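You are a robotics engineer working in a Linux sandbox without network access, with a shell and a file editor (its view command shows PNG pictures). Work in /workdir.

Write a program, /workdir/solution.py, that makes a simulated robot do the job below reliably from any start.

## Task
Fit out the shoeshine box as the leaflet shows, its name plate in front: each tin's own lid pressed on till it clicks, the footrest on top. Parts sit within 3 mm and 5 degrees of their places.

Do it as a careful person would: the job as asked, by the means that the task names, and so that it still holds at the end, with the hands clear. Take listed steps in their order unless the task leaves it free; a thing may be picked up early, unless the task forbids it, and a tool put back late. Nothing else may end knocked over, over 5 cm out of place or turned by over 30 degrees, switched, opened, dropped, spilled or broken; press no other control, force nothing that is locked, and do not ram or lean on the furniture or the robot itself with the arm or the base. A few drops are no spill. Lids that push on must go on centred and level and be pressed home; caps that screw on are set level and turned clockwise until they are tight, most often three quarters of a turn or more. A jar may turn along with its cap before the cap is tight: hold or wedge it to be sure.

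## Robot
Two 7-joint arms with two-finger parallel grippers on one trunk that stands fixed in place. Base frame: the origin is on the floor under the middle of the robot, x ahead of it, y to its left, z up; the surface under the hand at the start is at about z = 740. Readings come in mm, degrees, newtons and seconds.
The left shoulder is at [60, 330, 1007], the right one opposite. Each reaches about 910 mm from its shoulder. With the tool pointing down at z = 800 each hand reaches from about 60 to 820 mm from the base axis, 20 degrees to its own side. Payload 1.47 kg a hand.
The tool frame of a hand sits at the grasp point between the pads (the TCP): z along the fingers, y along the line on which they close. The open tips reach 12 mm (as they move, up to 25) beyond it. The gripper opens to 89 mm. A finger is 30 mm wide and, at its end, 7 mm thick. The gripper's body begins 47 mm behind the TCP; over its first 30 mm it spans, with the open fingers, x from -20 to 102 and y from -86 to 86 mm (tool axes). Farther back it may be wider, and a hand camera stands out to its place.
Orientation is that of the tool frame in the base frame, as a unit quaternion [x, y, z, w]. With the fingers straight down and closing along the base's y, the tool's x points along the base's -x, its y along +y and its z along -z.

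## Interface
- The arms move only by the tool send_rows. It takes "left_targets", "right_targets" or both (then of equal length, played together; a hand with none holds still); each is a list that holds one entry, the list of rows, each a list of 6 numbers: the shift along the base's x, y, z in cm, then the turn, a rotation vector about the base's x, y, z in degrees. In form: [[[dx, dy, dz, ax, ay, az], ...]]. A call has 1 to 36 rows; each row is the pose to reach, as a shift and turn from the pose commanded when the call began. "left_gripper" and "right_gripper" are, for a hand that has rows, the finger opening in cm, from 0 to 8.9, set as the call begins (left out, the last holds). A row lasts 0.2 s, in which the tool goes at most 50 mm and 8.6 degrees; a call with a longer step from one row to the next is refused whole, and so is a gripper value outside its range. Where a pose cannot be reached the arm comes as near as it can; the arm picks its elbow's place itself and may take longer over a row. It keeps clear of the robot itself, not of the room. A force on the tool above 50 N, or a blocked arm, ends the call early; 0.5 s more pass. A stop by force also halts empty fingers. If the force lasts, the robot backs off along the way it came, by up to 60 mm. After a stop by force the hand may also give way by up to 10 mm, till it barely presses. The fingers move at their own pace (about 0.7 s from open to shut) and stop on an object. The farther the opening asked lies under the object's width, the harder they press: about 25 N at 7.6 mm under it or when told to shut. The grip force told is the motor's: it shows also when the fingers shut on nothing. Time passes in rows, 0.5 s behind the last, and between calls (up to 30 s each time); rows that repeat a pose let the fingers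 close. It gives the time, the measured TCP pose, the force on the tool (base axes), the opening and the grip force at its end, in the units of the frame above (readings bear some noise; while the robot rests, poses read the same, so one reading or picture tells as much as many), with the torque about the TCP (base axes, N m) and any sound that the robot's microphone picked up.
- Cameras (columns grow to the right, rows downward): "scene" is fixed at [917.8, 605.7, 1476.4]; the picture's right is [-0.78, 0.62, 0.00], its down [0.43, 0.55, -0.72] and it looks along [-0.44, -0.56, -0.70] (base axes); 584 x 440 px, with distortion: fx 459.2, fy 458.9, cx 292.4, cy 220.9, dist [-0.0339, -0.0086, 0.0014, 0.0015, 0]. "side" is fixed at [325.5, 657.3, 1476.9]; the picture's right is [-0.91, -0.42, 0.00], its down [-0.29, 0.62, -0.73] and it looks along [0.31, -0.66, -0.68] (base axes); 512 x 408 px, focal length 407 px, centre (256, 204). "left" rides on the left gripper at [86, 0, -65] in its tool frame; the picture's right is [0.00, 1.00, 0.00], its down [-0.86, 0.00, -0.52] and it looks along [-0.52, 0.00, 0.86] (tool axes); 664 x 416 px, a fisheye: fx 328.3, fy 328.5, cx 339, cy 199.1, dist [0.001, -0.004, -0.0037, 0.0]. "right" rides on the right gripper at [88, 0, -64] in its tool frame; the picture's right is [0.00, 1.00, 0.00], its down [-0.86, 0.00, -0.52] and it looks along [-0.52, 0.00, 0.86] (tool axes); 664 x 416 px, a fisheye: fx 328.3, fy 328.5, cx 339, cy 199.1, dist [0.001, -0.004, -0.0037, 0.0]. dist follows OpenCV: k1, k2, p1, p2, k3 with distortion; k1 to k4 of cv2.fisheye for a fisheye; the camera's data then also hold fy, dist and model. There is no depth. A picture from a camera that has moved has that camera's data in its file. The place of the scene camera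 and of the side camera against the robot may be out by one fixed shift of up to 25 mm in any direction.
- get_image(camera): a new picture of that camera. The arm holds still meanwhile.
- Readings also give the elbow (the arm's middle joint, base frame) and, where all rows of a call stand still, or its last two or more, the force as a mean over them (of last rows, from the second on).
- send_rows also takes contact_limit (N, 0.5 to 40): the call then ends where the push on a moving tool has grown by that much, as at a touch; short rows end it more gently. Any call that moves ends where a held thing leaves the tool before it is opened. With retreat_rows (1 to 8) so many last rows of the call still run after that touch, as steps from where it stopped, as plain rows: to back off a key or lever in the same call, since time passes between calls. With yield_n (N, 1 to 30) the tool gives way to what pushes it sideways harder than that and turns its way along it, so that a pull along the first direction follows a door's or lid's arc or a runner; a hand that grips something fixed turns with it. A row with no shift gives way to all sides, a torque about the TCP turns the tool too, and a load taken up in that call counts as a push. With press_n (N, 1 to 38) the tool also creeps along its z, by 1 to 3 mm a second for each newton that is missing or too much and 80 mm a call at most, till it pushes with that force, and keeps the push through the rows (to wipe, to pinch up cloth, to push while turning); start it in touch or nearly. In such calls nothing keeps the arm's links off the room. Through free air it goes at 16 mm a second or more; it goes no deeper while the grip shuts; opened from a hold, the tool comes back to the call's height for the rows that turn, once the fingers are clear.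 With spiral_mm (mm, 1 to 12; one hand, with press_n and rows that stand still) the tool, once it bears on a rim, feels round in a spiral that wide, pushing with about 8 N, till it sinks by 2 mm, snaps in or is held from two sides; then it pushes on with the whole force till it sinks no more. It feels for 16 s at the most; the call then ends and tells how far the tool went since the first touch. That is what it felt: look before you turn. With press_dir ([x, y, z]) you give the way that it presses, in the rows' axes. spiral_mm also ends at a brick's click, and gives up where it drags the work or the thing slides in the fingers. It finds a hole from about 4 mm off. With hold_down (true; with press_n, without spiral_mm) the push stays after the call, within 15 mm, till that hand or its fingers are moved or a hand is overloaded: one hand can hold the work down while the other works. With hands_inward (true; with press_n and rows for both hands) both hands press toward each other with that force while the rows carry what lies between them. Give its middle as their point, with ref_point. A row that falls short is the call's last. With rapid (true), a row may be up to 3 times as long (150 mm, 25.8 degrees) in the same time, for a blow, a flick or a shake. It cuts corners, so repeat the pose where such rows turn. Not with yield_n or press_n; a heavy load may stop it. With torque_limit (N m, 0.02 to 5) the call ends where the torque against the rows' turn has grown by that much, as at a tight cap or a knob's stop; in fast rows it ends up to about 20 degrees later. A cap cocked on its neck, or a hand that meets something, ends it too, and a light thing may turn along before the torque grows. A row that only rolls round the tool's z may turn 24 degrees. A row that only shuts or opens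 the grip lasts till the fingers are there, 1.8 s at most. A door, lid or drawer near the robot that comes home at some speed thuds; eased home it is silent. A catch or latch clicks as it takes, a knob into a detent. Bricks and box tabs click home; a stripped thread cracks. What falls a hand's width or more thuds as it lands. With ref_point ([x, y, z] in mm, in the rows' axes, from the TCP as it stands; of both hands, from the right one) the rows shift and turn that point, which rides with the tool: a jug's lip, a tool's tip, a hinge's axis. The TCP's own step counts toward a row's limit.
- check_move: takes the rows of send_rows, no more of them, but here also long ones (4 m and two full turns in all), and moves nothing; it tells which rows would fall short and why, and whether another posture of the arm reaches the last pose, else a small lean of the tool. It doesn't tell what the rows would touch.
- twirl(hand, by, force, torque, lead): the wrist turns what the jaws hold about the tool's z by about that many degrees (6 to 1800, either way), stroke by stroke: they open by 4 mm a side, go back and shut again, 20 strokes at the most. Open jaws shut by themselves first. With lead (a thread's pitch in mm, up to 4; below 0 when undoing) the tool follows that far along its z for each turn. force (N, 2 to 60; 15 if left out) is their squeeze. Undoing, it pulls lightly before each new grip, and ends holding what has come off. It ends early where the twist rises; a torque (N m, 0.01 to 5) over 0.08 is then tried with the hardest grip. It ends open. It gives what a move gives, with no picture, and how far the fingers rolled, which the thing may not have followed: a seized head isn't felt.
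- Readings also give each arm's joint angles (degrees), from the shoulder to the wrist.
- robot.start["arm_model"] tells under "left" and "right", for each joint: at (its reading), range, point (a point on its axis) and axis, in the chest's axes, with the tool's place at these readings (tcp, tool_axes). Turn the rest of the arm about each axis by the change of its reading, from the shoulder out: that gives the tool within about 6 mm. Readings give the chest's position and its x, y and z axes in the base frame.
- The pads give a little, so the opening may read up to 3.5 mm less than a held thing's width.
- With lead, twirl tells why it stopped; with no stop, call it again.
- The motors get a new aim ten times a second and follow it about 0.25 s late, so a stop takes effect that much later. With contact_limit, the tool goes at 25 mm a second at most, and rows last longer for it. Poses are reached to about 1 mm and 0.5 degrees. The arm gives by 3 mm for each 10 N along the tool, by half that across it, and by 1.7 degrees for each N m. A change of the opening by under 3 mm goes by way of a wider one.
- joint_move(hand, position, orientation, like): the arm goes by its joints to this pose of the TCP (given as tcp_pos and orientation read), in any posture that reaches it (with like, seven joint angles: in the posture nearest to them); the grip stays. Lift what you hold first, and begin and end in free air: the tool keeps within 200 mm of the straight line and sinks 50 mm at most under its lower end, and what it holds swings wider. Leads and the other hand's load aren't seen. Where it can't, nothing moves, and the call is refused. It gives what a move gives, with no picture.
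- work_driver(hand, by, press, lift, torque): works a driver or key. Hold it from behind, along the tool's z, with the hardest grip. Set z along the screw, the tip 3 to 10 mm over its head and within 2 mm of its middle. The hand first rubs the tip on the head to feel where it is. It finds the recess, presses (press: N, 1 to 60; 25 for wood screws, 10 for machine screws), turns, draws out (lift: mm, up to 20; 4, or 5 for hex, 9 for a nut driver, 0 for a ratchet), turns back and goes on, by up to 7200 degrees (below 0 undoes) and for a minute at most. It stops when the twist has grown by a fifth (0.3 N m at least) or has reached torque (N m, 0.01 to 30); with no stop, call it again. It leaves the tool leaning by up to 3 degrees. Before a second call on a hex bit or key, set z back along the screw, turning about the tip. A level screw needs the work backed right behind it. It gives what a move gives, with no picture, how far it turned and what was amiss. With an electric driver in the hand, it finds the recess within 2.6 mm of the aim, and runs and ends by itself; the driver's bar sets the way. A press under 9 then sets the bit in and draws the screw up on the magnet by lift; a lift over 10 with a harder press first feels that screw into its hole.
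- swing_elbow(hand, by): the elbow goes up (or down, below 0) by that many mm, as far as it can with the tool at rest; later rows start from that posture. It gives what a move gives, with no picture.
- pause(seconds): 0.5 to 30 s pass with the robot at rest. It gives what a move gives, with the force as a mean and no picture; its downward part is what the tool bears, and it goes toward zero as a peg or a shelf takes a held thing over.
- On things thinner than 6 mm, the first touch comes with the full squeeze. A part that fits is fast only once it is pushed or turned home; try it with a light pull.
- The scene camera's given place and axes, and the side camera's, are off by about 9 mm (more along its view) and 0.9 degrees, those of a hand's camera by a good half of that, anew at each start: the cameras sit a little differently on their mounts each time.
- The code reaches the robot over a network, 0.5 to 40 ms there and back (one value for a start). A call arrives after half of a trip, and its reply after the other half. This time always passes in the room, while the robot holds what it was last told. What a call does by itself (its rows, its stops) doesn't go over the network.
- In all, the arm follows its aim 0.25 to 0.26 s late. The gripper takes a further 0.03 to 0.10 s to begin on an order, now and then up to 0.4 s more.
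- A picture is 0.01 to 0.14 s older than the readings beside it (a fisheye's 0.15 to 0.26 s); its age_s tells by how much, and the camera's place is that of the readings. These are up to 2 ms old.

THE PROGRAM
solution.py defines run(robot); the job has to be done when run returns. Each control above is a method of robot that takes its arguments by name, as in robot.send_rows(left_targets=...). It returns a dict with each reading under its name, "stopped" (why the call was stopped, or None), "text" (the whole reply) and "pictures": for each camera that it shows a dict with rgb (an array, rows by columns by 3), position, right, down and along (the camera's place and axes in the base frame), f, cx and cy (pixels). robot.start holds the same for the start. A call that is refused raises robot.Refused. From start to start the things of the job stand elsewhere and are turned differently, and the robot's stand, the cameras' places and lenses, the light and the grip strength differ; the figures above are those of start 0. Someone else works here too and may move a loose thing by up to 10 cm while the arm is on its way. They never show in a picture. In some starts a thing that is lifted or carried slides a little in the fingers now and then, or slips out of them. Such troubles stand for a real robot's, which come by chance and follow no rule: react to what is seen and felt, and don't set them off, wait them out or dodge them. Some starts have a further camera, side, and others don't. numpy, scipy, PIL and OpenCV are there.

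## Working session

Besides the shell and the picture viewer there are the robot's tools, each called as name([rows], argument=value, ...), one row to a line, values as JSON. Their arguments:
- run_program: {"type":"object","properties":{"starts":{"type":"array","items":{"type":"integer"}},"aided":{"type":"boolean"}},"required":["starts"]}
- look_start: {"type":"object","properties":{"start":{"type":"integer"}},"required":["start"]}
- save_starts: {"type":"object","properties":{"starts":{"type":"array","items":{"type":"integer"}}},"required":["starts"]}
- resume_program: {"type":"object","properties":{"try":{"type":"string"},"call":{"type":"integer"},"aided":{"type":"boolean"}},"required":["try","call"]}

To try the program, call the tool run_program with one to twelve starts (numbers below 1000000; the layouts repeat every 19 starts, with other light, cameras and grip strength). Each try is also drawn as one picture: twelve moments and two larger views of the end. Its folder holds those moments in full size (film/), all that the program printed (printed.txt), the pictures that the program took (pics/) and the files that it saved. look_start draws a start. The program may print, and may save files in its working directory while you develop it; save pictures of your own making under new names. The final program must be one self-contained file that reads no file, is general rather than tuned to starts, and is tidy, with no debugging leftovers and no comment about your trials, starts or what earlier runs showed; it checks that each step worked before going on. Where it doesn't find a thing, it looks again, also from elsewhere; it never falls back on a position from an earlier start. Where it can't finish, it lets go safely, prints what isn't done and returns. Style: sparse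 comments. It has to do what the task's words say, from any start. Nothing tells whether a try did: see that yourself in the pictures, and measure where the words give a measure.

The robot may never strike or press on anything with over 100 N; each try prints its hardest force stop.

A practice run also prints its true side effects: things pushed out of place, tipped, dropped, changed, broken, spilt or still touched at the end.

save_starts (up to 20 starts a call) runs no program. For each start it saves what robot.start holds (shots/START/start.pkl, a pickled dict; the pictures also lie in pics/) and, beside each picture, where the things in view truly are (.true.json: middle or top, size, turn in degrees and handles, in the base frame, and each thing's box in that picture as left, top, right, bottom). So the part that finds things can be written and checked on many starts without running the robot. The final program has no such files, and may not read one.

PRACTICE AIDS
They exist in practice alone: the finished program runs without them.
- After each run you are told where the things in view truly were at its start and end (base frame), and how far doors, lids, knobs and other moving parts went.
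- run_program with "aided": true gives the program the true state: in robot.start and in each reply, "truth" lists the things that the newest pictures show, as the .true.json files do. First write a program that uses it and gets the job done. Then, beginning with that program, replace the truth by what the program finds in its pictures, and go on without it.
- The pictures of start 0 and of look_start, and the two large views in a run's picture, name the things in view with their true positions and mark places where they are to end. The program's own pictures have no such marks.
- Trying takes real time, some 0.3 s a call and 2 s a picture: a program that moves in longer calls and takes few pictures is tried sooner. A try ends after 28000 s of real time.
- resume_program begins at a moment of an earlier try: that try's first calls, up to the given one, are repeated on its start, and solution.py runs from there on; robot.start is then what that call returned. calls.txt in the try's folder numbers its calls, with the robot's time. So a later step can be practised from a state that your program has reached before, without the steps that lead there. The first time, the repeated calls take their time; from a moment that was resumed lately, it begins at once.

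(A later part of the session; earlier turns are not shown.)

run_program(starts=[19,20,21,22,23,24,25,26,27,28], aided=true)

```text
start 19: the program ran to its end; ended at 42 s after 31 calls; force stops 0; side effects: none; picture: runs/007_start19/film.png
truly, at the start (base frame, mm): long divider middle [751.0, -67.0, 769.0], turned -90.0 degrees; short divider middle [731.0, 268.0, 769.0], turned -90.0 degrees; footrest post middle [600.0, 250.0, 755.0], turned -149.0 degrees; short divider middle [731.0, -402.0, 769.0], turned -90.0 degrees; footrest post middle [469.0, -549.0, 746.0], turned -85.0 degrees; footrest middle [471.0, -67.0, 757.0], turned -90.0 degrees; small black polish tin middle [518.0, 359.0, 759.0], turned 172.0 degrees; small tan polish tin middle [501.0, 236.0, 759.0], turned -90.0 degrees; small oxblood polish tin middle [501.0, 154.0, 759.0], turned -90.0 degrees; wax dauber middle [563.0, 194.0, 783.0], turned -38.0 degrees; shoe white bottle middle [828.0, 276.0, 795.0], turned 84.0 degrees; small buffing brush middle [642.0, -380.0, 770.0], turned -17.0 degrees; small black polish lid middle [520.0, -375.0, 754.0], turned -50.0 degrees; small tan polish lid middle [501.0, -288.0, 754.0], turned -90.0 degrees; small oxblood polish lid middle [501.0, -452.0, 754.0], turned -90.0 degrees; shoeshine box middle [616.0, -67.0, 774.0], turned -90.0 degrees
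truly, at the end (base frame, mm): long divider middle [751.0, -67.0, 769.0], turned -90.0 degrees; short divider middle [731.0, 268.0, 769.0], turned -90.0 degrees; footrest post middle [600.0, 250.0, 755.0], turned -149.0 degrees; short divider middle [731.0, -402.0, 769.0], turned -90.0 degrees; footrest post middle [469.0, -549.0, 746.0], turned -85.0 degrees; footrest middle [471.0, -67.0, 757.0], turned -90.0 degrees; small black polish tin middle [518.0, 359.0, 759.0], turned 172.0 degrees; small tan polish tin middle [501.0, 236.0, 759.0], turned -90.0 degrees; small oxblood polish tin middle [501.0, 154.0, 759.0], turned -90.0 degrees; wax dauber middle [563.0, 194.0, 783.0], turned -38.0 degrees; shoe white bottle middle [828.0, 276.0, 795.0], turned 84.0 degrees; small buffing brush middle [642.0, -380.0, 770.0], turned -17.0 degrees; small black polish lid middle [520.0, -375.0, 754.0], turned -50.0 degrees; small tan polish lid middle [501.0, -288.0, 754.0], turned -90.0 degrees; small oxblood polish lid middle [501.0, -452.0, 754.0], turned -90.0 degrees
short left [ 596.26551009   99.84619443 1019.01613691] ["left hand out of reach, approached as far as the arm can: row 8 (row 8: the arm would meet the robot's body; short by 14.0 mm and 3.0 degrees)"]
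short left [ 567.6    33.   1010.28] ['left hand out of reach, approached as far as the arm can: row 1 (row 1: joint 7 at its end (1 is at the shoulder); short by 21.0 mm and 8.0 degrees)']
short left [601.16844246  13.         971.13002736] ['left hand out of reach, approached as far as the arm can: row 1 (row 1: joint 7 at its end (1 is at the shoulder); short by 18.0 mm and 6.0 degrees)']
short left [642.69111446  31.11886192 979.04027413] ['left hand out of reach, approached as far as the arm can: row 1 (row 1: joint 7 at its end (1 is at the shoulder); short by 14.0 mm and 7.0 degrees)']
short left [ 613.23236651  307.82031208 1001.05486395] ['left hand out of reach, approached as far as the arm can: row 1 (row 1: joint 7 at its end (1 is at the shoulder); short by 4.0 mm and 7.0 degrees)']

start 20: the program ran to its end; ended at 31 s after 31 calls; force stops 0; side effects: none; picture: runs/007_start20/film.png
truly, at the start (base frame, mm): long divider middle [751.0, -167.0, 769.0], turned -90.0 degrees; short divider middle [731.0, 168.0, 769.0], turned -90.0 degrees; footrest post middle [674.0, 159.0, 755.0], turned 170.0 degrees; short divider middle [731.0, -502.0, 769.0], turned -90.0 degrees; footrest post middle [679.0, -341.0, 793.0], turned 0.0 degrees; footrest middle [471.0, -167.0, 757.0], turned -90.0 degrees; small black polish tin middle [501.0, 218.0, 759.0], turned -90.0 degrees; small tan polish tin middle [501.0, 136.0, 759.0], turned -90.0 degrees; small oxblood polish tin middle [501.0, 54.0, 759.0], turned -90.0 degrees; wax dauber middle [616.0, 368.0, 757.0], turned -1.0 degrees; shoe white bottle middle [306.0, -33.0, 786.0], turned 143.0 degrees; small buffing brush middle [673.0, -521.0, 770.0], turned 78.0 degrees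; small black polish lid middle [501.0, -470.0, 754.0], turned -90.0 degrees; small tan polish lid middle [501.0, -388.0, 754.0], turned -90.0 degrees; small oxblood polish lid middle [501.0, -552.0, 754.0], turned -90.0 degrees; shoeshine box middle [616.0, -167.0, 774.0], turned -90.0 degrees
truly, at the end (base frame, mm): long divider middle [751.0, -167.0, 769.0], turned -90.0 degrees; short divider middle [731.0, 168.0, 769.0], turned -90.0 degrees; footrest post middle [674.0, 159.0, 755.0], turned 170.0 degrees; short divider middle [731.0, -502.0, 769.0], turned -90.0 degrees; footrest post middle [679.0, -341.0, 793.0], turned 0.0 degrees; footrest middle [471.0, -167.0, 757.0], turned -90.0 degrees; small black polish tin middle [501.0, 218.0, 759.0], turned -90.0 degrees; small tan polish tin middle [501.0, 136.0, 759.0], turned -90.0 degrees; small oxblood polish tin middle [501.0, 54.0, 759.0], turned -90.0 degrees; wax dauber middle [616.0, 368.0, 757.0], turned -1.0 degrees; shoe white bottle middle [306.0, -33.0, 786.0], turned 143.0 degrees; small buffing brush middle [673.0, -521.0, 770.0], turned 78.0 degrees; small black polish lid middle [501.0, -470.0, 754.0], turned -90.0 degrees; small tan polish lid middle [501.0, -388.0, 754.0], turned -90.0 degrees; small oxblood polish lid middle [501.0, -552.0, 754.0], turned -90.0 degrees; shoeshine box middle [616.0, -167.0, 774.0], turned -90.0 degrees
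short left [ 613.23236651  207.82031208 1001.05486395] ['right_mean force: [-0.2, -0.3, -0.02]']
short right [ 596.26551009 -333.84619443 1019.01613691] ["right hand out of reach, approached as far as the arm can: row 1 (row 1: the arm would meet the robot's body; short by 41.0 mm and 3.0 degrees)"]
short right [ 567.6  -267.   1010.28] ["right hand out of reach, approached as far as the arm can: row 1 (row 1: the arm would meet the robot's body; short by 24.0 mm and 8.0 degrees)"]
short right [ 601.16844246 -247.          971.13002736] ["right hand out of reach, approached as far as the arm can: row 1 (row 1: the arm would meet the robot's body; short by 19.0 mm and 6.0 degrees)"]
short right [ 642.69111446 -265.11886192  979.04027413] ["right hand out of reach, approached as far as the arm can: row 1 (row 1: the arm would meet the robot's body; short by 15.0 mm and 7.0 degrees)"]
short right [ 613.23236651 -541.82031208 1001.05486395] ["right hand out of reach, approached as far as the arm can: row 1 (row 1: the arm would meet the robot's body; short by 11.0 mm and 8.0 degrees)"]
short right [ 671.83843876 -537.         1001.16955973] ["right hand out of reach, approached as far as the arm can: row 1 (row 1: the arm would meet the robot's body; short by 21.0 mm and 6.0 degrees)"]
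short right [ 510.70739755 -547.         1025.70489858] ["right hand out of reach, approached as far as the arm can: row 1 (row 1: the arm would meet the robot's body; short by 12.0 mm and 7.0 degrees)"]

start 21: the program ran to its end; ended at 45 s after 31 calls; force stops 0; side effects: none; picture: runs/007_start21/film.png
truly, at the start (base frame, mm): long divider middle [751.0, -167.0, 769.0], turned -90.0 degrees; short divider middle [731.0, 168.0, 769.0], turned -90.0 degrees; footrest post middle [367.0, -114.0, 746.0], turned -171.0 degrees; short divider middle [731.0, -502.0, 769.0], turned -90.0 degrees; footrest post middle [563.0, -367.0, 755.0], turned -142.0 degrees; footrest middle [471.0, -167.0, 757.0], turned -90.0 degrees; small black polish tin middle [507.0, 204.0, 759.0], turned -91.0 degrees; small tan polish tin middle [501.0, 136.0, 759.0], turned -90.0 degrees; small oxblood polish tin middle [483.0, 51.0, 759.0], turned 10.0 degrees; wax dauber middle [585.0, 99.0, 783.0], turned 169.0 degrees; shoe white bottle middle [491.0, 321.0, 786.0], turned 59.0 degrees; small buffing brush middle [561.0, -480.0, 770.0], turned 91.0 degrees; small black polish lid middle [501.0, -470.0, 754.0], turned -90.0 degrees; small tan polish lid middle [501.0, -388.0, 754.0], turned -90.0 degrees; small oxblood polish lid middle [509.0, -633.0, 751.0], turned 151.0 degrees; shoeshine box middle [616.0, -167.0, 774.0], turned -90.0 degrees
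truly, at the end (base frame, mm): long divider middle [751.0, -167.0, 769.0], turned -90.0 degrees; short divider middle [731.0, 168.0, 769.0], turned -90.0 degrees; footrest post middle [367.0, -114.0, 746.0], turned -171.0 degrees; short divider middle [731.0, -502.0, 769.0], turned -90.0 degrees; footrest post middle [563.0, -367.0, 755.0], turned -142.0 degrees; footrest middle [471.0, -167.0, 757.0], turned -90.0 degrees; small black polish tin middle [507.0, 204.0, 759.0], turned -91.0 degrees; small tan polish tin middle [501.0, 136.0, 759.0], turned -90.0 degrees; small oxblood polish tin middle [483.0, 51.0, 759.0], turned 10.0 degrees; wax dauber middle [585.0, 99.0, 783.0], turned 169.0 degrees; shoe white bottle middle [491.0, 321.0, 786.0], turned 59.0 degrees; small buffing brush middle [561.0, -480.0, 770.0], turned 91.0 degrees; small black polish lid middle [501.0, -470.0, 754.0], turned -90.0 degrees; small tan polish lid middle [501.0, -388.0, 754.0], turned -90.0 degrees; small oxblood polish lid middle [509.0, -633.0, 751.0], turned 151.0 degrees; shoeshine box middle [616.0, -167.0, 774.0], turned -90.0 degrees
short left [ 671.83843876  203.         1001.16955973] ['right_mean force: [0.14, 0.13, 0.38]']
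short right [ 596.26551009 -333.84619443 1019.01613691] ['right_mean force: [0.22, 0.55, 0.04]']

start 22: the program ran to its end; ended at 44 s after 31 calls; force stops 0; side effects: none; picture: runs/007_start22/film.png
truly, at the start (base frame, mm): long divider middle [751.0, -67.0, 769.0], turned -90.0 degrees; short divider middle [731.0, 268.0, 769.0], turned -90.0 degrees; footrest post middle [415.0, 216.0, 752.0], turned 157.0 degrees; short divider middle [731.0, -402.0, 769.0], turned -90.0 degrees; footrest post middle [386.0, -372.0, 751.0], turned 71.0 degrees; footrest middle [471.0, -67.0, 757.0], turned -90.0 degrees; small black polish tin middle [503.0, 367.0, 759.0], turned -152.0 degrees; small tan polish tin middle [490.0, 244.0, 759.0], turned -30.0 degrees; small oxblood polish tin middle [501.0, 154.0, 759.0], turned -90.0 degrees; wax dauber middle [778.0, 259.0, 783.0], turned 64.0 degrees; shoe white bottle middle [285.0, 185.0, 786.0], turned -98.0 degrees; small buffing brush middle [644.0, -439.0, 770.0], turned 158.0 degrees; small black polish lid middle [501.0, -370.0, 754.0], turned -90.0 degrees; small tan polish lid middle [501.0, -288.0, 754.0], turned -90.0 degrees; small oxblood polish lid middle [501.0, -452.0, 754.0], turned -90.0 degrees; shoeshine box middle [616.0, -67.0, 774.0], turned -90.0 degrees
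truly, at the end (base frame, mm): long divider middle [751.0, -67.0, 769.0], turned -90.0 degrees; short divider middle [731.0, 268.0, 769.0], turned -90.0 degrees; footrest post middle [415.0, 216.0, 752.0], turned 157.0 degrees; short divider middle [731.0, -402.0, 769.0], turned -90.0 degrees; footrest post middle [386.0, -372.0, 751.0], turned 71.0 degrees; footrest middle [471.0, -67.0, 757.0], turned -90.0 degrees; small black polish tin middle [503.0, 367.0, 759.0], turned -152.0 degrees; small tan polish tin middle [490.0, 244.0, 759.0], turned -30.0 degrees; small oxblood polish tin middle [501.0, 154.0, 759.0], turned -90.0 degrees; wax dauber middle [778.0, 259.0, 783.0], turned 64.0 degrees; shoe white bottle middle [285.0, 185.0, 786.0], turned -98.0 degrees; small buffing brush middle [644.0, -439.0, 770.0], turned 158.0 degrees; small black polish lid middle [501.0, -370.0, 754.0], turned -90.0 degrees; small tan polish lid middle [501.0, -288.0, 754.0], turned -90.0 degrees; small oxblood polish lid middle [501.0, -452.0, 754.0], turned -90.0 degrees

start 23: the program ran to its end; ended at 44 s after 31 calls; force stops 0; side effects: none; picture: runs/007_start23/film.png
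truly, at the start (base frame, mm): long divider middle [751.0, -67.0, 769.0], turned -90.0 degrees; short divider middle [731.0, 268.0, 769.0], turned -90.0 degrees; footrest post middle [310.0, 179.0, 746.0], turned -24.0 degrees; short divider middle [731.0, -402.0, 769.0], turned -90.0 degrees; footrest post middle [401.0, -391.0, 751.0], turned -126.0 degrees; footrest middle [471.0, -67.0, 757.0], turned -90.0 degrees; small black polish tin middle [501.0, 318.0, 759.0], turned -90.0 degrees; small tan polish tin middle [501.0, 236.0, 759.0], turned -90.0 degrees; small oxblood polish tin middle [501.0, 154.0, 759.0], turned -90.0 degrees; wax dauber middle [669.0, 345.0, 783.0], turned 133.0 degrees; shoe white bottle middle [838.0, 172.0, 795.0], turned 89.0 degrees; small buffing brush middle [645.0, -412.0, 770.0], turned 83.0 degrees; small black polish lid middle [489.0, -389.0, 754.0], turned 162.0 degrees; small tan polish lid middle [501.0, -288.0, 754.0], turned -90.0 degrees; small oxblood polish lid middle [501.0, -488.0, 754.0], turned 52.0 degrees; shoeshine box middle [616.0, -67.0, 774.0], turned -90.0 degrees
truly, at the end (base frame, mm): long divider middle [751.0, -67.0, 769.0], turned -90.0 degrees; short divider middle [731.0, 268.0, 769.0], turned -90.0 degrees; footrest post middle [310.0, 179.0, 746.0], turned -24.0 degrees; short divider middle [731.0, -402.0, 769.0], turned -90.0 degrees; footrest post middle [401.0, -391.0, 751.0], turned -126.0 degrees; footrest middle [471.0, -67.0, 757.0], turned -90.0 degrees; small black polish tin middle [501.0, 318.0, 759.0], turned -90.0 degrees; small tan polish tin middle [501.0, 236.0, 759.0], turned -90.0 degrees; small oxblood polish tin middle [501.0, 154.0, 759.0], turned -90.0 degrees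; wax dauber middle [669.0, 345.0, 783.0], turned 133.0 degrees; shoe white bottle middle [838.0, 172.0, 795.0], turned 89.0 degrees; small buffing brush middle [645.0, -412.0, 770.0], turned 83.0 degrees; small black polish lid middle [489.0, -389.0, 754.0], turned 162.0 degrees; small tan polish lid middle [501.0, -288.0, 754.0], turned -90.0 degrees; small oxblood polish lid middle [501.0, -488.0, 754.0], turned 52.0 degrees

start 24: the program ran to its end; ended at 46 s after 31 calls; force stops 0; side effects: none; picture: runs/007_start24/film.png
truly, at the start (base frame, mm): long divider middle [751.0, -17.0, 769.0], turned -90.0 degrees; short divider middle [731.0, 318.0, 769.0], turned -90.0 degrees; footrest post middle [487.0, 427.0, 755.0], turned 135.0 degrees; short divider middle [731.0, -352.0, 769.0], turned -90.0 degrees; footrest post middle [689.0, -239.0, 755.0], turned 171.0 degrees; footrest middle [471.0, -17.0, 757.0], turned -90.0 degrees; small black polish tin middle [501.0, 368.0, 759.0], turned -90.0 degrees; small tan polish tin middle [485.0, 293.0, 759.0], turned 66.0 degrees; small oxblood polish tin middle [501.0, 204.0, 759.0], turned -90.0 degrees; wax dauber middle [668.0, 314.0, 783.0], turned 81.0 degrees; shoe white bottle middle [588.0, 346.0, 795.0], turned -4.0 degrees; small buffing brush middle [598.0, -303.0, 770.0], turned 10.0 degrees; small black polish lid middle [501.0, -320.0, 754.0], turned -90.0 degrees; small tan polish lid middle [501.0, -238.0, 754.0], turned -90.0 degrees; small oxblood polish lid middle [494.0, -438.0, 754.0], turned -15.0 degrees; shoeshine box middle [616.0, -17.0, 774.0], turned -90.0 degrees
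truly, at the end (base frame, mm): long divider middle [751.0, -17.0, 769.0], turned -90.0 degrees; short divider middle [731.0, 318.0, 769.0], turned -90.0 degrees; footrest post middle [487.0, 427.0, 755.0], turned 135.0 degrees; short divider middle [731.0, -352.0, 769.0], turned -90.0 degrees; footrest post middle [689.0, -239.0, 755.0], turned 171.0 degrees; footrest middle [471.0, -17.0, 757.0], turned -90.0 degrees; small black polish tin middle [501.0, 368.0, 759.0], turned -90.0 degrees; small tan polish tin middle [485.0, 293.0, 759.0], turned 66.0 degrees; small oxblood polish tin middle [501.0, 204.0, 759.0], turned -90.0 degrees; wax dauber middle [668.0, 314.0, 783.0], turned 81.0 degrees; shoe white bottle middle [588.0, 346.0, 795.0], turned -4.0 degrees; small buffing brush middle [598.0, -303.0, 770.0], turned 10.0 degrees; small black polish lid middle [501.0, -320.0, 754.0], turned -90.0 degrees; small tan polish lid middle [501.0, -238.0, 754.0], turned -90.0 degrees; small oxblood polish lid middle [494.0, -438.0, 754.0], turned -15.0 degrees

start 25: the program ran to its end; ended at 45 s after 31 calls; force stops 0; side effects: none; picture: runs/007_start25/film.png
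truly, at the start (base frame, mm): long divider middle [751.0, -67.0, 769.0], turned -90.0 degrees; short divider middle [731.0, 268.0, 769.0], turned -90.0 degrees; footrest post middle [444.0, 393.0, 754.0], turned 23.0 degrees; short divider middle [731.0, -402.0, 769.0], turned -90.0 degrees; footrest post middle [646.0, -503.0, 755.0], turned 10.0 degrees; footrest middle [471.0, -67.0, 757.0], turned -90.0 degrees; small black polish tin middle [501.0, 318.0, 759.0], turned -90.0 degrees; small tan polish tin middle [501.0, 236.0, 759.0], turned -90.0 degrees; small oxblood polish tin middle [501.0, 154.0, 759.0], turned -90.0 degrees; wax dauber middle [693.0, 146.0, 783.0], turned -169.0 degrees; shoe white bottle middle [597.0, 451.0, 757.0], turned -178.0 degrees; small buffing brush middle [476.0, -547.0, 766.0], turned -64.0 degrees; small black polish lid middle [501.0, -370.0, 754.0], turned -90.0 degrees; small tan polish lid middle [501.0, -288.0, 754.0], turned -90.0 degrees; small oxblood polish lid middle [501.0, -452.0, 754.0], turned -90.0 degrees; shoeshine box middle [616.0, -67.0, 774.0], turned -90.0 degrees
truly, at the end (base frame, mm): long divider middle [751.0, -67.0, 769.0], turned -90.0 degrees; short divider middle [731.0, 268.0, 769.0], turned -90.0 degrees; footrest post middle [444.0, 393.0, 754.0], turned 23.0 degrees; short divider middle [731.0, -402.0, 769.0], turned -90.0 degrees; footrest post middle [646.0, -503.0, 755.0], turned 10.0 degrees; footrest middle [471.0, -67.0, 757.0], turned -90.0 degrees; small black polish tin middle [501.0, 318.0, 759.0], turned -90.0 degrees; small tan polish tin middle [501.0, 236.0, 759.0], turned -90.0 degrees; small oxblood polish tin middle [501.0, 154.0, 759.0], turned -90.0 degrees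; wax dauber middle [693.0, 146.0, 783.0], turned -169.0 degrees; shoe white bottle middle [597.0, 451.0, 757.0], turned -178.0 degrees; small buffing brush middle [476.0, -547.0, 766.0], turned -64.0 degrees; small black polish lid middle [501.0, -370.0, 754.0], turned -90.0 degrees; small tan polish lid middle [501.0, -288.0, 754.0], turned -90.0 degrees; small oxblood polish lid middle [501.0, -452.0, 754.0], turned -90.0 degrees
short right [ 596.26551009 -233.84619443 1019.01613691] ['right_mean force: [0.17, 0.33, 0.14]']

start 26: the program ran to its end; ended at 45 s after 31 calls; force stops 0; side effects: none; picture: runs/007_start26/film.png
truly, at the start (base frame, mm): long divider middle [751.0, -67.0, 769.0], turned -90.0 degrees; short divider middle [731.0, 268.0, 769.0], turned -90.0 degrees; footrest post middle [418.0, 150.0, 753.0], turned 55.0 degrees; short divider middle [731.0, -402.0, 769.0], turned -90.0 degrees; footrest post middle [425.0, -319.0, 752.0], turned -159.0 degrees; footrest middle [471.0, -67.0, 757.0], turned -90.0 degrees; small black polish tin middle [507.0, 357.0, 759.0], turned -18.0 degrees; small tan polish tin middle [501.0, 236.0, 759.0], turned -90.0 degrees; small oxblood polish tin middle [517.0, 167.0, 759.0], turned 116.0 degrees; wax dauber middle [812.0, 259.0, 783.0], turned 72.0 degrees; shoe white bottle middle [310.0, 305.0, 786.0], turned -40.0 degrees; small buffing brush middle [340.0, -77.0, 761.0], turned 159.0 degrees; small black polish lid middle [501.0, -370.0, 754.0], turned -90.0 degrees; small tan polish lid middle [501.0, -288.0, 754.0], turned -90.0 degrees; small oxblood polish lid middle [501.0, -452.0, 754.0], turned -90.0 degrees; shoeshine box middle [616.0, -67.0, 774.0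], turned -90.0 degrees
truly, at the end (base frame, mm): long divider middle [751.0, -67.0, 769.0], turned -90.0 degrees; short divider middle [731.0, 268.0, 769.0], turned -90.0 degrees; footrest post middle [418.0, 150.0, 753.0], turned 55.0 degrees; short divider middle [731.0, -402.0, 769.0], turned -90.0 degrees; footrest post middle [425.0, -319.0, 752.0], turned -159.0 degrees; footrest middle [471.0, -67.0, 757.0], turned -90.0 degrees; small black polish tin middle [507.0, 357.0, 759.0], turned -18.0 degrees; small tan polish tin middle [501.0, 236.0, 759.0], turned -90.0 degrees; small oxblood polish tin middle [517.0, 167.0, 759.0], turned 116.0 degrees; wax dauber middle [812.0, 259.0, 783.0], turned 72.0 degrees; shoe white bottle middle [310.0, 305.0, 786.0], turned -40.0 degrees; small buffing brush middle [340.0, -77.0, 761.0], turned 159.0 degrees; small black polish lid middle [501.0, -370.0, 754.0], turned -90.0 degrees; small tan polish lid middle [501.0, -288.0, 754.0], turned -90.0 degrees; small oxblood polish lid middle [501.0, -452.0, 754.0], turned -90.0 degrees

start 27: the program ran to its end; ended at 47 s after 31 calls; force stops 0; side effects: none; picture: runs/007_start27/film.png
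truly, at the start (base frame, mm): long divider middle [801.0, -17.0, 769.0], turned -90.0 degrees; short divider middle [781.0, 318.0, 769.0], turned -90.0 degrees; footrest post middle [437.0, 257.0, 751.0], turned 70.0 degrees; short divider middle [781.0, -352.0, 769.0], turned -90.0 degrees; footrest post middle [662.0, -222.0, 826.0], turned 80.0 degrees; footrest middle [521.0, -17.0, 757.0], turned -90.0 degrees; small black polish tin middle [435.0, 426.0, 750.0], turned -176.0 degrees; small tan polish tin middle [551.0, 286.0, 759.0], turned -90.0 degrees; small oxblood polish tin middle [551.0, 204.0, 759.0], turned -90.0 degrees; wax dauber middle [714.0, 340.0, 783.0], turned 163.0 degrees; shoe white bottle middle [686.0, 259.0, 795.0], turned 5.0 degrees; small buffing brush middle [350.0, -170.0, 761.0], turned 102.0 degrees; small black polish lid middle [551.0, -320.0, 754.0], turned -90.0 degrees; small tan polish lid middle [551.0, -238.0, 754.0], turned -90.0 degrees; small oxblood polish lid middle [537.0, -447.0, 754.0], turned 13.0 degrees; shoeshine box middle [666.0, -17.0, 774.0], turned -90.0 degrees
truly, at the end (base frame, mm): long divider middle [801.0, -17.0, 769.0], turned -90.0 degrees; short divider middle [781.0, 318.0, 769.0], turned -90.0 degrees; footrest post middle [437.0, 257.0, 751.0], turned 70.0 degrees; short divider middle [781.0, -352.0, 769.0], turned -90.0 degrees; footrest post middle [662.0, -222.0, 826.0], turned 80.0 degrees; footrest middle [521.0, -17.0, 757.0], turned -90.0 degrees; small black polish tin middle [435.0, 426.0, 750.0], turned -176.0 degrees; small tan polish tin middle [551.0, 286.0, 759.0], turned -90.0 degrees; small oxblood polish tin middle [551.0, 204.0, 759.0], turned -90.0 degrees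; wax dauber middle [714.0, 340.0, 783.0], turned 163.0 degrees; shoe white bottle middle [686.0, 259.0, 795.0], turned 5.0 degrees; small buffing brush middle [350.0, -170.0, 761.0], turned 102.0 degrees; small black polish lid middle [551.0, -320.0, 754.0], turned -90.0 degrees; small tan polish lid middle [551.0, -238.0, 754.0], turned -90.0 degrees; small oxblood polish lid middle [537.0, -447.0, 754.0], turned 13.0 degrees

start 28: the program ran to its end; ended at 46 s after 31 calls; force stops 0; side effects: none; picture: runs/007_start28/film.png
truly, at the start (base frame, mm): long divider middle [801.0, 33.0, 769.0], turned -90.0 degrees; short divider middle [781.0, 368.0, 769.0], turned -90.0 degrees; footrest post middle [670.0, 485.0, 755.0], turned -16.0 degrees; short divider middle [781.0, -302.0, 769.0], turned -90.0 degrees; footrest post middle [625.0, -341.0, 755.0], turned 165.0 degrees; footrest middle [521.0, 33.0, 757.0], turned -90.0 degrees; small black polish tin middle [551.0, 418.0, 759.0], turned -90.0 degrees; small tan polish tin middle [551.0, 336.0, 759.0], turned -90.0 degrees; small oxblood polish tin middle [551.0, 254.0, 759.0], turned -90.0 degrees; wax dauber middle [452.0, 155.0, 774.0], turned -21.0 degrees; shoe white bottle middle [556.0, 527.0, 786.0], turned 125.0 degrees; small buffing brush middle [721.0, -279.0, 770.0], turned 60.0 degrees; small black polish lid middle [551.0, -270.0, 754.0], turned -90.0 degrees; small tan polish lid middle [551.0, -188.0, 754.0], turned -90.0 degrees; small oxblood polish lid middle [557.0, -436.0, 750.0], turned 61.0 degrees; shoeshine box middle [666.0, 33.0, 774.0], turned -90.0 degrees
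truly, at the end (base frame, mm): long divider middle [801.0, 33.0, 769.0], turned -90.0 degrees; short divider middle [781.0, 368.0, 769.0], turned -90.0 degrees; footrest post middle [670.0, 485.0, 755.0], turned -16.0 degrees; short divider middle [781.0, -302.0, 769.0], turned -90.0 degrees; footrest post middle [625.0, -341.0, 755.0], turned 165.0 degrees; footrest middle [521.0, 33.0, 757.0], turned -90.0 degrees; small black polish tin middle [551.0, 418.0, 759.0], turned -90.0 degrees; small tan polish tin middle [551.0, 336.0, 759.0], turned -90.0 degrees; small oxblood polish tin middle [551.0, 254.0, 759.0], turned -90.0 degrees; wax dauber middle [452.0, 155.0, 774.0], turned -21.0 degrees; shoe white bottle middle [556.0, 527.0, 786.0], turned 125.0 degrees; small buffing brush middle [721.0, -279.0, 770.0], turned 60.0 degrees; small black polish lid middle [551.0, -270.0, 754.0], turned -90.0 degrees; small tan polish lid middle [551.0, -188.0, 754.0], turned -90.0 degrees; small oxblood polish lid middle [557.0, -436.0, 750.0], turned 61.0 degrees; slat middle [338.0, -782.0, 756.0], turned -90.0 degrees
```

run_program(starts=[29,30,31,32,33,34,35,36,37], aided=true)

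```text
start 29: the program ran to its end; ended at 45 s after 31 calls; force stops 0; side effects: none; picture: runs/008_start29/film.png
truly, at the start (base frame, mm): long divider middle [751.0, -17.0, 769.0], turned -90.0 degrees; short divider middle [731.0, 318.0, 769.0], turned -90.0 degrees; footrest post middle [427.0, -46.0, 751.0], turned 1.0 degrees; short divider middle [731.0, -352.0, 769.0], turned -90.0 degrees; footrest post middle [342.0, -122.0, 746.0], turned -6.0 degrees; footrest middle [471.0, -17.0, 757.0], turned -90.0 degrees; small black polish tin middle [504.0, 403.0, 759.0], turned 97.0 degrees; small tan polish tin middle [501.0, 286.0, 759.0], turned -90.0 degrees; small oxblood polish tin middle [501.0, 204.0, 759.0], turned -90.0 degrees; wax dauber middle [406.0, 275.0, 774.0], turned 79.0 degrees; shoe white bottle middle [377.0, 167.0, 786.0], turned -95.0 degrees; small buffing brush middle [418.0, -449.0, 766.0], turned -164.0 degrees; small black polish lid middle [501.0, -320.0, 754.0], turned -90.0 degrees; small tan polish lid middle [501.0, -238.0, 754.0], turned -90.0 degrees; small oxblood polish lid middle [501.0, -402.0, 754.0], turned -90.0 degrees; shoeshine box middle [616.0, -17.0, 774.0], turned -90.0 degrees
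truly, at the end (base frame, mm): long divider middle [751.0, -17.0, 769.0], turned -90.0 degrees; short divider middle [731.0, 318.0, 769.0], turned -90.0 degrees; footrest post middle [427.0, -46.0, 751.0], turned 1.0 degrees; short divider middle [731.0, -352.0, 769.0], turned -90.0 degrees; footrest post middle [342.0, -122.0, 746.0], turned -6.0 degrees; footrest middle [471.0, -17.0, 757.0], turned -90.0 degrees; small black polish tin middle [504.0, 403.0, 759.0], turned 97.0 degrees; small tan polish tin middle [501.0, 286.0, 759.0], turned -90.0 degrees; small oxblood polish tin middle [501.0, 204.0, 759.0], turned -90.0 degrees; wax dauber middle [406.0, 275.0, 774.0], turned 79.0 degrees; shoe white bottle middle [377.0, 167.0, 786.0], turned -95.0 degrees; small buffing brush middle [418.0, -449.0, 766.0], turned -164.0 degrees; small black polish lid middle [501.0, -320.0, 754.0], turned -90.0 degrees; small tan polish lid middle [501.0, -238.0, 754.0], turned -90.0 degrees; small oxblood polish lid middle [501.0, -402.0, 754.0], turned -90.0 degrees

start 30: the program ran to its end; ended at 45 s after 31 calls; force stops 0; side effects: none; picture: runs/008_start30/film.png
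truly, at the start (base frame, mm): long divider middle [801.0, -67.0, 769.0], turned -90.0 degrees; short divider middle [781.0, 268.0, 769.0], turned -90.0 degrees; footrest post middle [403.0, 76.0, 746.0], turned 134.0 degrees; short divider middle [781.0, -402.0, 769.0], turned -90.0 degrees; footrest post middle [463.0, -472.0, 752.0], turned -145.0 degrees; footrest middle [521.0, -67.0, 757.0], turned -90.0 degrees; small black polish tin middle [558.0, 403.0, 755.0], turned -85.0 degrees; small tan polish tin middle [570.0, 247.0, 759.0], turned 23.0 degrees; small oxblood polish tin middle [551.0, 154.0, 759.0], turned -90.0 degrees; wax dauber middle [707.0, 218.0, 783.0], turned -150.0 degrees; shoe white bottle middle [423.0, 363.0, 757.0], turned -90.0 degrees; small buffing brush middle [636.0, -386.0, 770.0], turned -65.0 degrees; small black polish lid middle [551.0, -370.0, 754.0], turned -90.0 degrees; small tan polish lid middle [551.0, -288.0, 754.0], turned -90.0 degrees; small oxblood polish lid middle [541.0, -465.0, 754.0], turned 47.0 degrees; shoeshine box middle [666.0, -67.0, 774.0], turned -90.0 degrees
truly, at the end (base frame, mm): long divider middle [801.0, -67.0, 769.0], turned -90.0 degrees; short divider middle [781.0, 268.0, 769.0], turned -90.0 degrees; footrest post middle [403.0, 76.0, 746.0], turned 134.0 degrees; short divider middle [781.0, -402.0, 769.0], turned -90.0 degrees; footrest post middle [463.0, -472.0, 752.0], turned -145.0 degrees; footrest middle [521.0, -67.0, 757.0], turned -90.0 degrees; small black polish tin middle [558.0, 403.0, 755.0], turned -85.0 degrees; small tan polish tin middle [570.0, 247.0, 759.0], turned 23.0 degrees; small oxblood polish tin middle [551.0, 154.0, 759.0], turned -90.0 degrees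; wax dauber middle [707.0, 218.0, 783.0], turned -150.0 degrees; shoe white bottle middle [423.0, 363.0, 757.0], turned -90.0 degrees; small buffing brush middle [636.0, -386.0, 770.0], turned -65.0 degrees; small black polish lid middle [551.0, -370.0, 754.0], turned -90.0 degrees; small tan polish lid middle [551.0, -288.0, 754.0], turned -90.0 degrees; small oxblood polish lid middle [541.0, -465.0, 754.0], turned 47.0 degrees

start 31: the program ran to its end; ended at 41 s after 31 calls; force stops 0; side effects: none; picture: runs/008_start31/film.png
truly, at the start (base frame, mm): long divider middle [751.0, -67.0, 769.0], turned -90.0 degrees; short divider middle [731.0, 268.0, 769.0], turned -90.0 degrees; footrest post middle [801.0, 294.0, 755.0], turned -27.0 degrees; short divider middle [731.0, -402.0, 769.0], turned -90.0 degrees; footrest post middle [625.0, -491.0, 755.0], turned 14.0 degrees; footrest middle [471.0, -67.0, 757.0], turned -90.0 degrees; small black polish tin middle [493.0, 338.0, 759.0], turned 77.0 degrees; small tan polish tin middle [500.0, 249.0, 759.0], turned -91.0 degrees; small oxblood polish tin middle [501.0, 154.0, 759.0], turned -90.0 degrees; wax dauber middle [747.0, 120.0, 783.0], turned -54.0 degrees; shoe white bottle middle [635.0, 252.0, 795.0], turned -88.0 degrees; small buffing brush middle [587.0, -335.0, 770.0], turned 58.0 degrees; small black polish lid middle [501.0, -370.0, 754.0], turned -90.0 degrees; small tan polish lid middle [501.0, -288.0, 754.0], turned -90.0 degrees; small oxblood polish lid middle [501.0, -452.0, 754.0], turned -90.0 degrees; shoeshine box middle [616.0, -67.0, 774.0], turned -90.0 degrees
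truly, at the end (base frame, mm): long divider middle [751.0, -67.0, 769.0], turned -90.0 degrees; short divider middle [731.0, 268.0, 769.0], turned -90.0 degrees; footrest post middle [801.0, 294.0, 755.0], turned -27.0 degrees; short divider middle [731.0, -402.0, 769.0], turned -90.0 degrees; footrest post middle [625.0, -491.0, 755.0], turned 14.0 degrees; footrest middle [471.0, -67.0, 757.0], turned -90.0 degrees; small black polish tin middle [493.0, 338.0, 759.0], turned 77.0 degrees; small tan polish tin middle [500.0, 249.0, 759.0], turned -91.0 degrees; small oxblood polish tin middle [501.0, 154.0, 759.0], turned -90.0 degrees; wax dauber middle [747.0, 120.0, 783.0], turned -54.0 degrees; shoe white bottle middle [635.0, 252.0, 795.0], turned -88.0 degrees; small buffing brush middle [587.0, -335.0, 770.0], turned 58.0 degrees; small black polish lid middle [501.0, -370.0, 754.0], turned -90.0 degrees; small tan polish lid middle [501.0, -288.0, 754.0], turned -90.0 degrees; small oxblood polish lid middle [501.0, -452.0, 754.0], turned -90.0 degrees
short left [ 596.26551009   99.84619443 1019.01613691] ['left hand out of reach, approached as far as the arm can: row 8 (row 8: joint 7 at its end (1 is at the shoulder); short by 16.0 mm and 3.0 degrees)']
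short left [ 567.6    33.   1010.28] ['left hand out of reach, approached as far as the arm can: row 1 (row 1: joint 7 at its end (1 is at the shoulder); short by 20.0 mm and 8.0 degrees)']
short left [601.16844246  13.         971.13002736] ['left hand out of reach, approached as far as the arm can: row 1 (row 1: joint 7 at its end (1 is at the shoulder); short by 17.0 mm and 6.0 degrees)']
short left [642.69111446  31.11886192 979.04027413] ['left hand out of reach, approached as far as the arm can: row 1 (row 1: joint 7 at its end (1 is at the shoulder); short by 14.0 mm and 7.0 degrees)']
short left [ 613.23236651  307.82031208 1001.05486395] ['left hand out of reach, approached as far as the arm can: row 1 (row 1: joint 7 at its end (1 is at the shoulder); short by 5.0 mm and 7.0 degrees)']

start 32: the program ran to its end; ended at 45 s after 31 calls; force stops 0; side effects: none; picture: runs/008_start32/film.png
truly, at the start (base frame, mm): long divider middle [751.0, -167.0, 769.0], turned -90.0 degrees; short divider middle [731.0, 168.0, 769.0], turned -90.0 degrees; footrest post middle [572.0, 58.0, 755.0], turned -25.0 degrees; short divider middle [731.0, -502.0, 769.0], turned -90.0 degrees; footrest post middle [594.0, -612.0, 755.0], turned -16.0 degrees; footrest middle [471.0, -167.0, 757.0], turned -90.0 degrees; small black polish tin middle [521.0, 302.0, 755.0], turned 75.0 degrees; small tan polish tin middle [503.0, 120.0, 759.0], turned 9.0 degrees; small oxblood polish tin middle [501.0, 54.0, 759.0], turned -90.0 degrees; wax dauber middle [662.0, 229.0, 783.0], turned 85.0 degrees; shoe white bottle middle [387.0, 107.0, 786.0], turned -36.0 degrees; small buffing brush middle [485.0, -690.0, 761.0], turned -157.0 degrees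; small black polish lid middle [501.0, -470.0, 754.0], turned -90.0 degrees; small tan polish lid middle [501.0, -388.0, 754.0], turned -90.0 degrees; small oxblood polish lid middle [501.0, -552.0, 754.0], turned -90.0 degrees; shoeshine box middle [616.0, -167.0, 774.0], turned -90.0 degrees
truly, at the end (base frame, mm): long divider middle [751.0, -167.0, 769.0], turned -90.0 degrees; short divider middle [731.0, 168.0, 769.0], turned -90.0 degrees; footrest post middle [572.0, 58.0, 755.0], turned -25.0 degrees; short divider middle [731.0, -502.0, 769.0], turned -90.0 degrees; footrest post middle [594.0, -612.0, 755.0], turned -16.0 degrees; footrest middle [471.0, -167.0, 757.0], turned -90.0 degrees; small black polish tin middle [521.0, 302.0, 755.0], turned 75.0 degrees; small tan polish tin middle [503.0, 120.0, 759.0], turned 9.0 degrees; small oxblood polish tin middle [501.0, 54.0, 759.0], turned -90.0 degrees; wax dauber middle [662.0, 229.0, 783.0], turned 85.0 degrees; shoe white bottle middle [387.0, 107.0, 786.0], turned -36.0 degrees; small buffing brush middle [485.0, -690.0, 761.0], turned -157.0 degrees; small black polish lid middle [501.0, -470.0, 754.0], turned -90.0 degrees; small tan polish lid middle [501.0, -388.0, 754.0], turned -90.0 degrees; small oxblood polish lid middle [501.0, -552.0, 754.0], turned -90.0 degrees; shoeshine box middle [616.0, -167.0, 774.0], turned -90.0 degrees
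short left [ 613.23236651  207.82031208 1001.05486395] ['right_mean force: [-0.26, 0.16, 0.08]']
short left [ 671.83843876  203.         1001.16955973] ['right_mean force: [-0.11, -0.06, -0.31]']

start 33: the program ran to its end; ended at 44 s after 31 calls; force stops 0; side effects: none; picture: runs/008_start33/film.png
truly, at the start (base frame, mm): long divider middle [751.0, -117.0, 769.0], turned -90.0 degrees; short divider middle [731.0, 218.0, 769.0], turned -90.0 degrees; footrest post middle [689.0, 282.0, 826.0], turned 60.0 degrees; short divider middle [731.0, -452.0, 769.0], turned -90.0 degrees; footrest post middle [350.0, -235.0, 746.0], turned 21.0 degrees; footrest middle [471.0, -117.0, 757.0], turned -90.0 degrees; small black polish tin middle [482.0, 281.0, 759.0], turned 24.0 degrees; small tan polish tin middle [501.0, 186.0, 759.0], turned -90.0 degrees; small oxblood polish tin middle [501.0, 104.0, 759.0], turned -90.0 degrees; wax dauber middle [632.0, 226.0, 783.0], turned 46.0 degrees; shoe white bottle middle [832.0, 204.0, 795.0], turned -35.0 degrees; small buffing brush middle [589.0, -483.0, 770.0], turned -111.0 degrees; small black polish lid middle [501.0, -420.0, 754.0], turned -90.0 degrees; small tan polish lid middle [521.0, -338.0, 754.0], turned -24.0 degrees; small oxblood polish lid middle [501.0, -502.0, 754.0], turned -90.0 degrees; shoeshine box middle [616.0, -117.0, 774.0], turned -90.0 degrees
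truly, at the end (base frame, mm): long divider middle [751.0, -117.0, 769.0], turned -90.0 degrees; short divider middle [731.0, 218.0, 769.0], turned -90.0 degrees; footrest post middle [689.0, 282.0, 826.0], turned 60.0 degrees; short divider middle [731.0, -452.0, 769.0], turned -90.0 degrees; footrest post middle [350.0, -235.0, 746.0], turned 21.0 degrees; footrest middle [471.0, -117.0, 757.0], turned -90.0 degrees; small black polish tin middle [482.0, 281.0, 759.0], turned 24.0 degrees; small tan polish tin middle [501.0, 186.0, 759.0], turned -90.0 degrees; small oxblood polish tin middle [501.0, 104.0, 759.0], turned -90.0 degrees; wax dauber middle [632.0, 226.0, 783.0], turned 46.0 degrees; shoe white bottle middle [832.0, 204.0, 795.0], turned -35.0 degrees; small buffing brush middle [589.0, -483.0, 770.0], turned -111.0 degrees; small black polish lid middle [501.0, -420.0, 754.0], turned -90.0 degrees; small tan polish lid middle [521.0, -338.0, 754.0], turned -24.0 degrees; small oxblood polish lid middle [501.0, -502.0, 754.0], turned -90.0 degrees
short left [ 596.26551009   49.84619443 1019.01613691] ['left hand out of reach, approached as far as the arm can: row 8 (row 8: joint 7 at its end (1 is at the shoulder); short by 32.0 mm and 6.0 degrees)']
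short left [ 567.6   -17.   1010.28] ['left hand out of reach, approached as far as the arm can: row 1 (row 1: joint 7 at its end (1 is at the shoulder); short by 20.0 mm and 8.0 degrees)']
short left [601.16844246 -37.         971.13002736] ['left hand out of reach, approached as far as the arm can: row 1 (row 1: joint 7 at its end (1 is at the shoulder); short by 16.0 mm and 6.0 degrees)']
short left [629.82157858 -11.17561759 979.04027413] ['left hand out of reach, approached as far as the arm can: row 1 (row 1: joint 7 at its end (1 is at the shoulder); short by 14.0 mm and 7.0 degrees)']

start 34: the program ran to its end; ended at 45 s after 31 calls; force stops 0; side effects: none; picture: runs/008_start34/film.png
truly, at the start (base frame, mm): long divider middle [751.0, -167.0, 769.0], turned -90.0 degrees; short divider middle [731.0, 168.0, 769.0], turned -90.0 degrees; footrest post middle [845.0, 94.0, 757.0], turned -137.0 degrees; short divider middle [731.0, -502.0, 769.0], turned -90.0 degrees; footrest post middle [338.0, -403.0, 746.0], turned -16.0 degrees; footrest middle [471.0, -167.0, 757.0], turned -90.0 degrees; small black polish tin middle [494.0, 234.0, 759.0], turned -30.0 degrees; small tan polish tin middle [490.0, 128.0, 759.0], turned -124.0 degrees; small oxblood polish tin middle [501.0, 54.0, 759.0], turned -90.0 degrees; wax dauber middle [810.0, 197.0, 783.0], turned -71.0 degrees; shoe white bottle middle [608.0, 281.0, 795.0], turned 121.0 degrees; small buffing brush middle [587.0, -399.0, 770.0], turned -174.0 degrees; small black polish lid middle [501.0, -470.0, 754.0], turned -90.0 degrees; small tan polish lid middle [501.0, -388.0, 754.0], turned -90.0 degrees; small oxblood polish lid middle [487.0, -598.0,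 754.0], turned 99.0 degrees; shoeshine box middle [616.0, -167.0, 774.0], turned -90.0 degrees
truly, at the end (base frame, mm): long divider middle [751.0, -167.0, 769.0], turned -90.0 degrees; short divider middle [731.0, 168.0, 769.0], turned -90.0 degrees; footrest post middle [845.0, 94.0, 757.0], turned -137.0 degrees; short divider middle [731.0, -502.0, 769.0], turned -90.0 degrees; footrest post middle [338.0, -403.0, 746.0], turned -16.0 degrees; footrest middle [471.0, -167.0, 757.0], turned -90.0 degrees; small black polish tin middle [494.0, 234.0, 759.0], turned -30.0 degrees; small tan polish tin middle [490.0, 128.0, 759.0], turned -124.0 degrees; small oxblood polish tin middle [501.0, 54.0, 759.0], turned -90.0 degrees; wax dauber middle [810.0, 197.0, 783.0], turned -71.0 degrees; shoe white bottle middle [608.0, 281.0, 795.0], turned 121.0 degrees; small buffing brush middle [587.0, -399.0, 770.0], turned -174.0 degrees; small black polish lid middle [501.0, -470.0, 754.0], turned -90.0 degrees; small tan polish lid middle [501.0, -388.0, 754.0], turned -90.0 degrees; small oxblood polish lid middle [487.0, -598.0, 754.0], turned 99.0 degrees; shoeshine box middle [616.0, -167.0, 774.0], turned -90.0 degrees

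start 35: the program ran to its end; ended at 46 s after 31 calls; force stops 0; side effects: none; picture: runs/008_start35/film.png
truly, at the start (base frame, mm): long divider middle [751.0, -67.0, 769.0], turned -90.0 degrees; short divider middle [731.0, 268.0, 769.0], turned -90.0 degrees; footrest post middle [465.0, 301.0, 755.0], turned 103.0 degrees; short divider middle [731.0, -402.0, 769.0], turned -90.0 degrees; footrest post middle [695.0, -449.0, 755.0], turned 13.0 degrees; footrest middle [471.0, -67.0, 757.0], turned -90.0 degrees; small black polish tin middle [482.0, 367.0, 759.0], turned -118.0 degrees; small tan polish tin middle [501.0, 236.0, 759.0], turned -90.0 degrees; small oxblood polish tin middle [501.0, 154.0, 759.0], turned -90.0 degrees; wax dauber middle [580.0, 277.0, 783.0], turned 78.0 degrees; shoe white bottle middle [812.0, 292.0, 795.0], turned -60.0 degrees; small buffing brush middle [411.0, -527.0, 761.0], turned -82.0 degrees; small black polish lid middle [501.0, -370.0, 754.0], turned -90.0 degrees; small tan polish lid middle [501.0, -288.0, 754.0], turned -90.0 degrees; small oxblood polish lid middle [500.0, -477.0, 754.0], turned 52.0 degrees; shoeshine box middle [616.0, -67.0, 774.0], turned -90.0 degrees
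truly, at the end (base frame, mm): long divider middle [751.0, -67.0, 769.0], turned -90.0 degrees; short divider middle [731.0, 268.0, 769.0], turned -90.0 degrees; footrest post middle [465.0, 301.0, 755.0], turned 103.0 degrees; short divider middle [731.0, -402.0, 769.0], turned -90.0 degrees; footrest post middle [695.0, -449.0, 755.0], turned 13.0 degrees; footrest middle [471.0, -67.0, 757.0], turned -90.0 degrees; small black polish tin middle [482.0, 367.0, 759.0], turned -118.0 degrees; small tan polish tin middle [501.0, 236.0, 759.0], turned -90.0 degrees; small oxblood polish tin middle [501.0, 154.0, 759.0], turned -90.0 degrees; wax dauber middle [580.0, 277.0, 783.0], turned 78.0 degrees; shoe white bottle middle [812.0, 292.0, 795.0], turned -60.0 degrees; small buffing brush middle [411.0, -527.0, 761.0], turned -82.0 degrees; small black polish lid middle [501.0, -370.0, 754.0], turned -90.0 degrees; small tan polish lid middle [501.0, -288.0, 754.0], turned -90.0 degrees; small oxblood polish lid middle [500.0, -477.0, 754.0], turned 52.0 degrees
short left [ 510.70739755  313.         1025.70489858] ['right_mean force: [0.14, 0.03, -0.23]']

start 36: the program ran to its end; ended at 45 s after 31 calls; force stops 0; side effects: none; picture: runs/008_start36/film.png
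truly, at the start (base frame, mm): long divider middle [751.0, 33.0, 769.0], turned -90.0 degrees; short divider middle [731.0, 368.0, 769.0], turned -90.0 degrees; footrest post middle [601.0, 237.0, 826.0], turned 16.0 degrees; short divider middle [731.0, -302.0, 769.0], turned -90.0 degrees; footrest post middle [636.0, -421.0, 754.0], turned 111.0 degrees; footrest middle [471.0, 33.0, 757.0], turned -90.0 degrees; small black polish tin middle [501.0, 418.0, 759.0], turned -90.0 degrees; small tan polish tin middle [501.0, 336.0, 759.0], turned -90.0 degrees; small oxblood polish tin middle [487.0, 263.0, 759.0], turned 127.0 degrees; wax dauber middle [407.0, 330.0, 774.0], turned -83.0 degrees; shoe white bottle middle [826.0, 316.0, 795.0], turned -117.0 degrees; small buffing brush middle [793.0, -378.0, 770.0], turned 74.0 degrees; small black polish lid middle [508.0, -264.0, 754.0], turned 32.0 degrees; small tan polish lid middle [501.0, -188.0, 754.0], turned -90.0 degrees; small oxblood polish lid middle [515.0, -404.0, 754.0], turned -128.0 degrees; shoeshine box middle [616.0, 33.0, 774.0], turned -90.0 degrees
truly, at the end (base frame, mm): long divider middle [751.0, 33.0, 769.0], turned -90.0 degrees; short divider middle [731.0, 368.0, 769.0], turned -90.0 degrees; footrest post middle [601.0, 237.0, 826.0], turned 16.0 degrees; short divider middle [731.0, -302.0, 769.0], turned -90.0 degrees; footrest post middle [636.0, -421.0, 754.0], turned 111.0 degrees; footrest middle [471.0, 33.0, 757.0], turned -90.0 degrees; small black polish tin middle [501.0, 418.0, 759.0], turned -90.0 degrees; small tan polish tin middle [501.0, 336.0, 759.0], turned -90.0 degrees; small oxblood polish tin middle [487.0, 263.0, 759.0], turned 127.0 degrees; wax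 dauber middle [407.0, 330.0, 774.0], turned -83.0 degrees; shoe white bottle middle [826.0, 316.0, 795.0], turned -117.0 degrees; small buffing brush middle [793.0, -378.0, 770.0], turned 74.0 degrees; small black polish lid middle [508.0, -264.0, 754.0], turned 32.0 degrees; small tan polish lid middle [501.0, -188.0, 754.0], turned -90.0 degrees; small oxblood polish lid middle [515.0, -404.0, 754.0], turned -128.0 degrees; slat middle [288.0, -782.0, 756.0], turned -90.0 degrees

start 37: the program ran to its end; ended at 45 s after 31 calls; force stops 0; side effects: none; picture: runs/008_start37/film.png
truly, at the start (base frame, mm): long divider middle [751.0, -117.0, 769.0], turned -90.0 degrees; short divider middle [731.0, 218.0, 769.0], turned -90.0 degrees; footrest post middle [374.0, -93.0, 746.0], turned -2.0 degrees; short divider middle [731.0, -452.0, 769.0], turned -90.0 degrees; footrest post middle [441.0, -473.0, 755.0], turned -109.0 degrees; footrest middle [471.0, -117.0, 757.0], turned -90.0 degrees; small black polish tin middle [501.0, 268.0, 759.0], turned -90.0 degrees; small tan polish tin middle [501.0, 186.0, 759.0], turned -90.0 degrees; small oxblood polish tin middle [501.0, 104.0, 759.0], turned -90.0 degrees; wax dauber middle [520.0, 415.0, 757.0], turned -145.0 degrees; shoe white bottle middle [653.0, 392.0, 757.0], turned 178.0 degrees; small buffing brush middle [389.0, -314.0, 761.0], turned 110.0 degrees; small black polish lid middle [501.0, -420.0, 754.0], turned -90.0 degrees; small tan polish lid middle [513.0, -343.0, 754.0], turned -170.0 degrees; small oxblood polish lid middle [491.0, -545.0, 754.0], turned 113.0 degrees; shoeshine box middle [616.0, -117.0, 774.0], turned -90.0 degrees
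truly, at the end (base frame, mm): long divider middle [751.0, -117.0, 769.0], turned -90.0 degrees; short divider middle [731.0, 218.0, 769.0], turned -90.0 degrees; footrest post middle [374.0, -93.0, 746.0], turned -2.0 degrees; short divider middle [731.0, -452.0, 769.0], turned -90.0 degrees; footrest post middle [441.0, -473.0, 755.0], turned -109.0 degrees; footrest middle [471.0, -117.0, 757.0], turned -90.0 degrees; small black polish tin middle [501.0, 268.0, 759.0], turned -90.0 degrees; small tan polish tin middle [501.0, 186.0, 759.0], turned -90.0 degrees; small oxblood polish tin middle [501.0, 104.0, 759.0], turned -90.0 degrees; wax dauber middle [520.0, 415.0, 757.0], turned -145.0 degrees; shoe white bottle middle [653.0, 392.0, 757.0], turned 178.0 degrees; small buffing brush middle [389.0, -314.0, 761.0], turned 110.0 degrees; small black polish lid middle [501.0, -420.0, 754.0], turned -90.0 degrees; small tan polish lid middle [513.0, -343.0, 754.0], turned -170.0 degrees; small oxblood polish lid middle [491.0, -545.0, 754.0], turned 113.0 degrees
```

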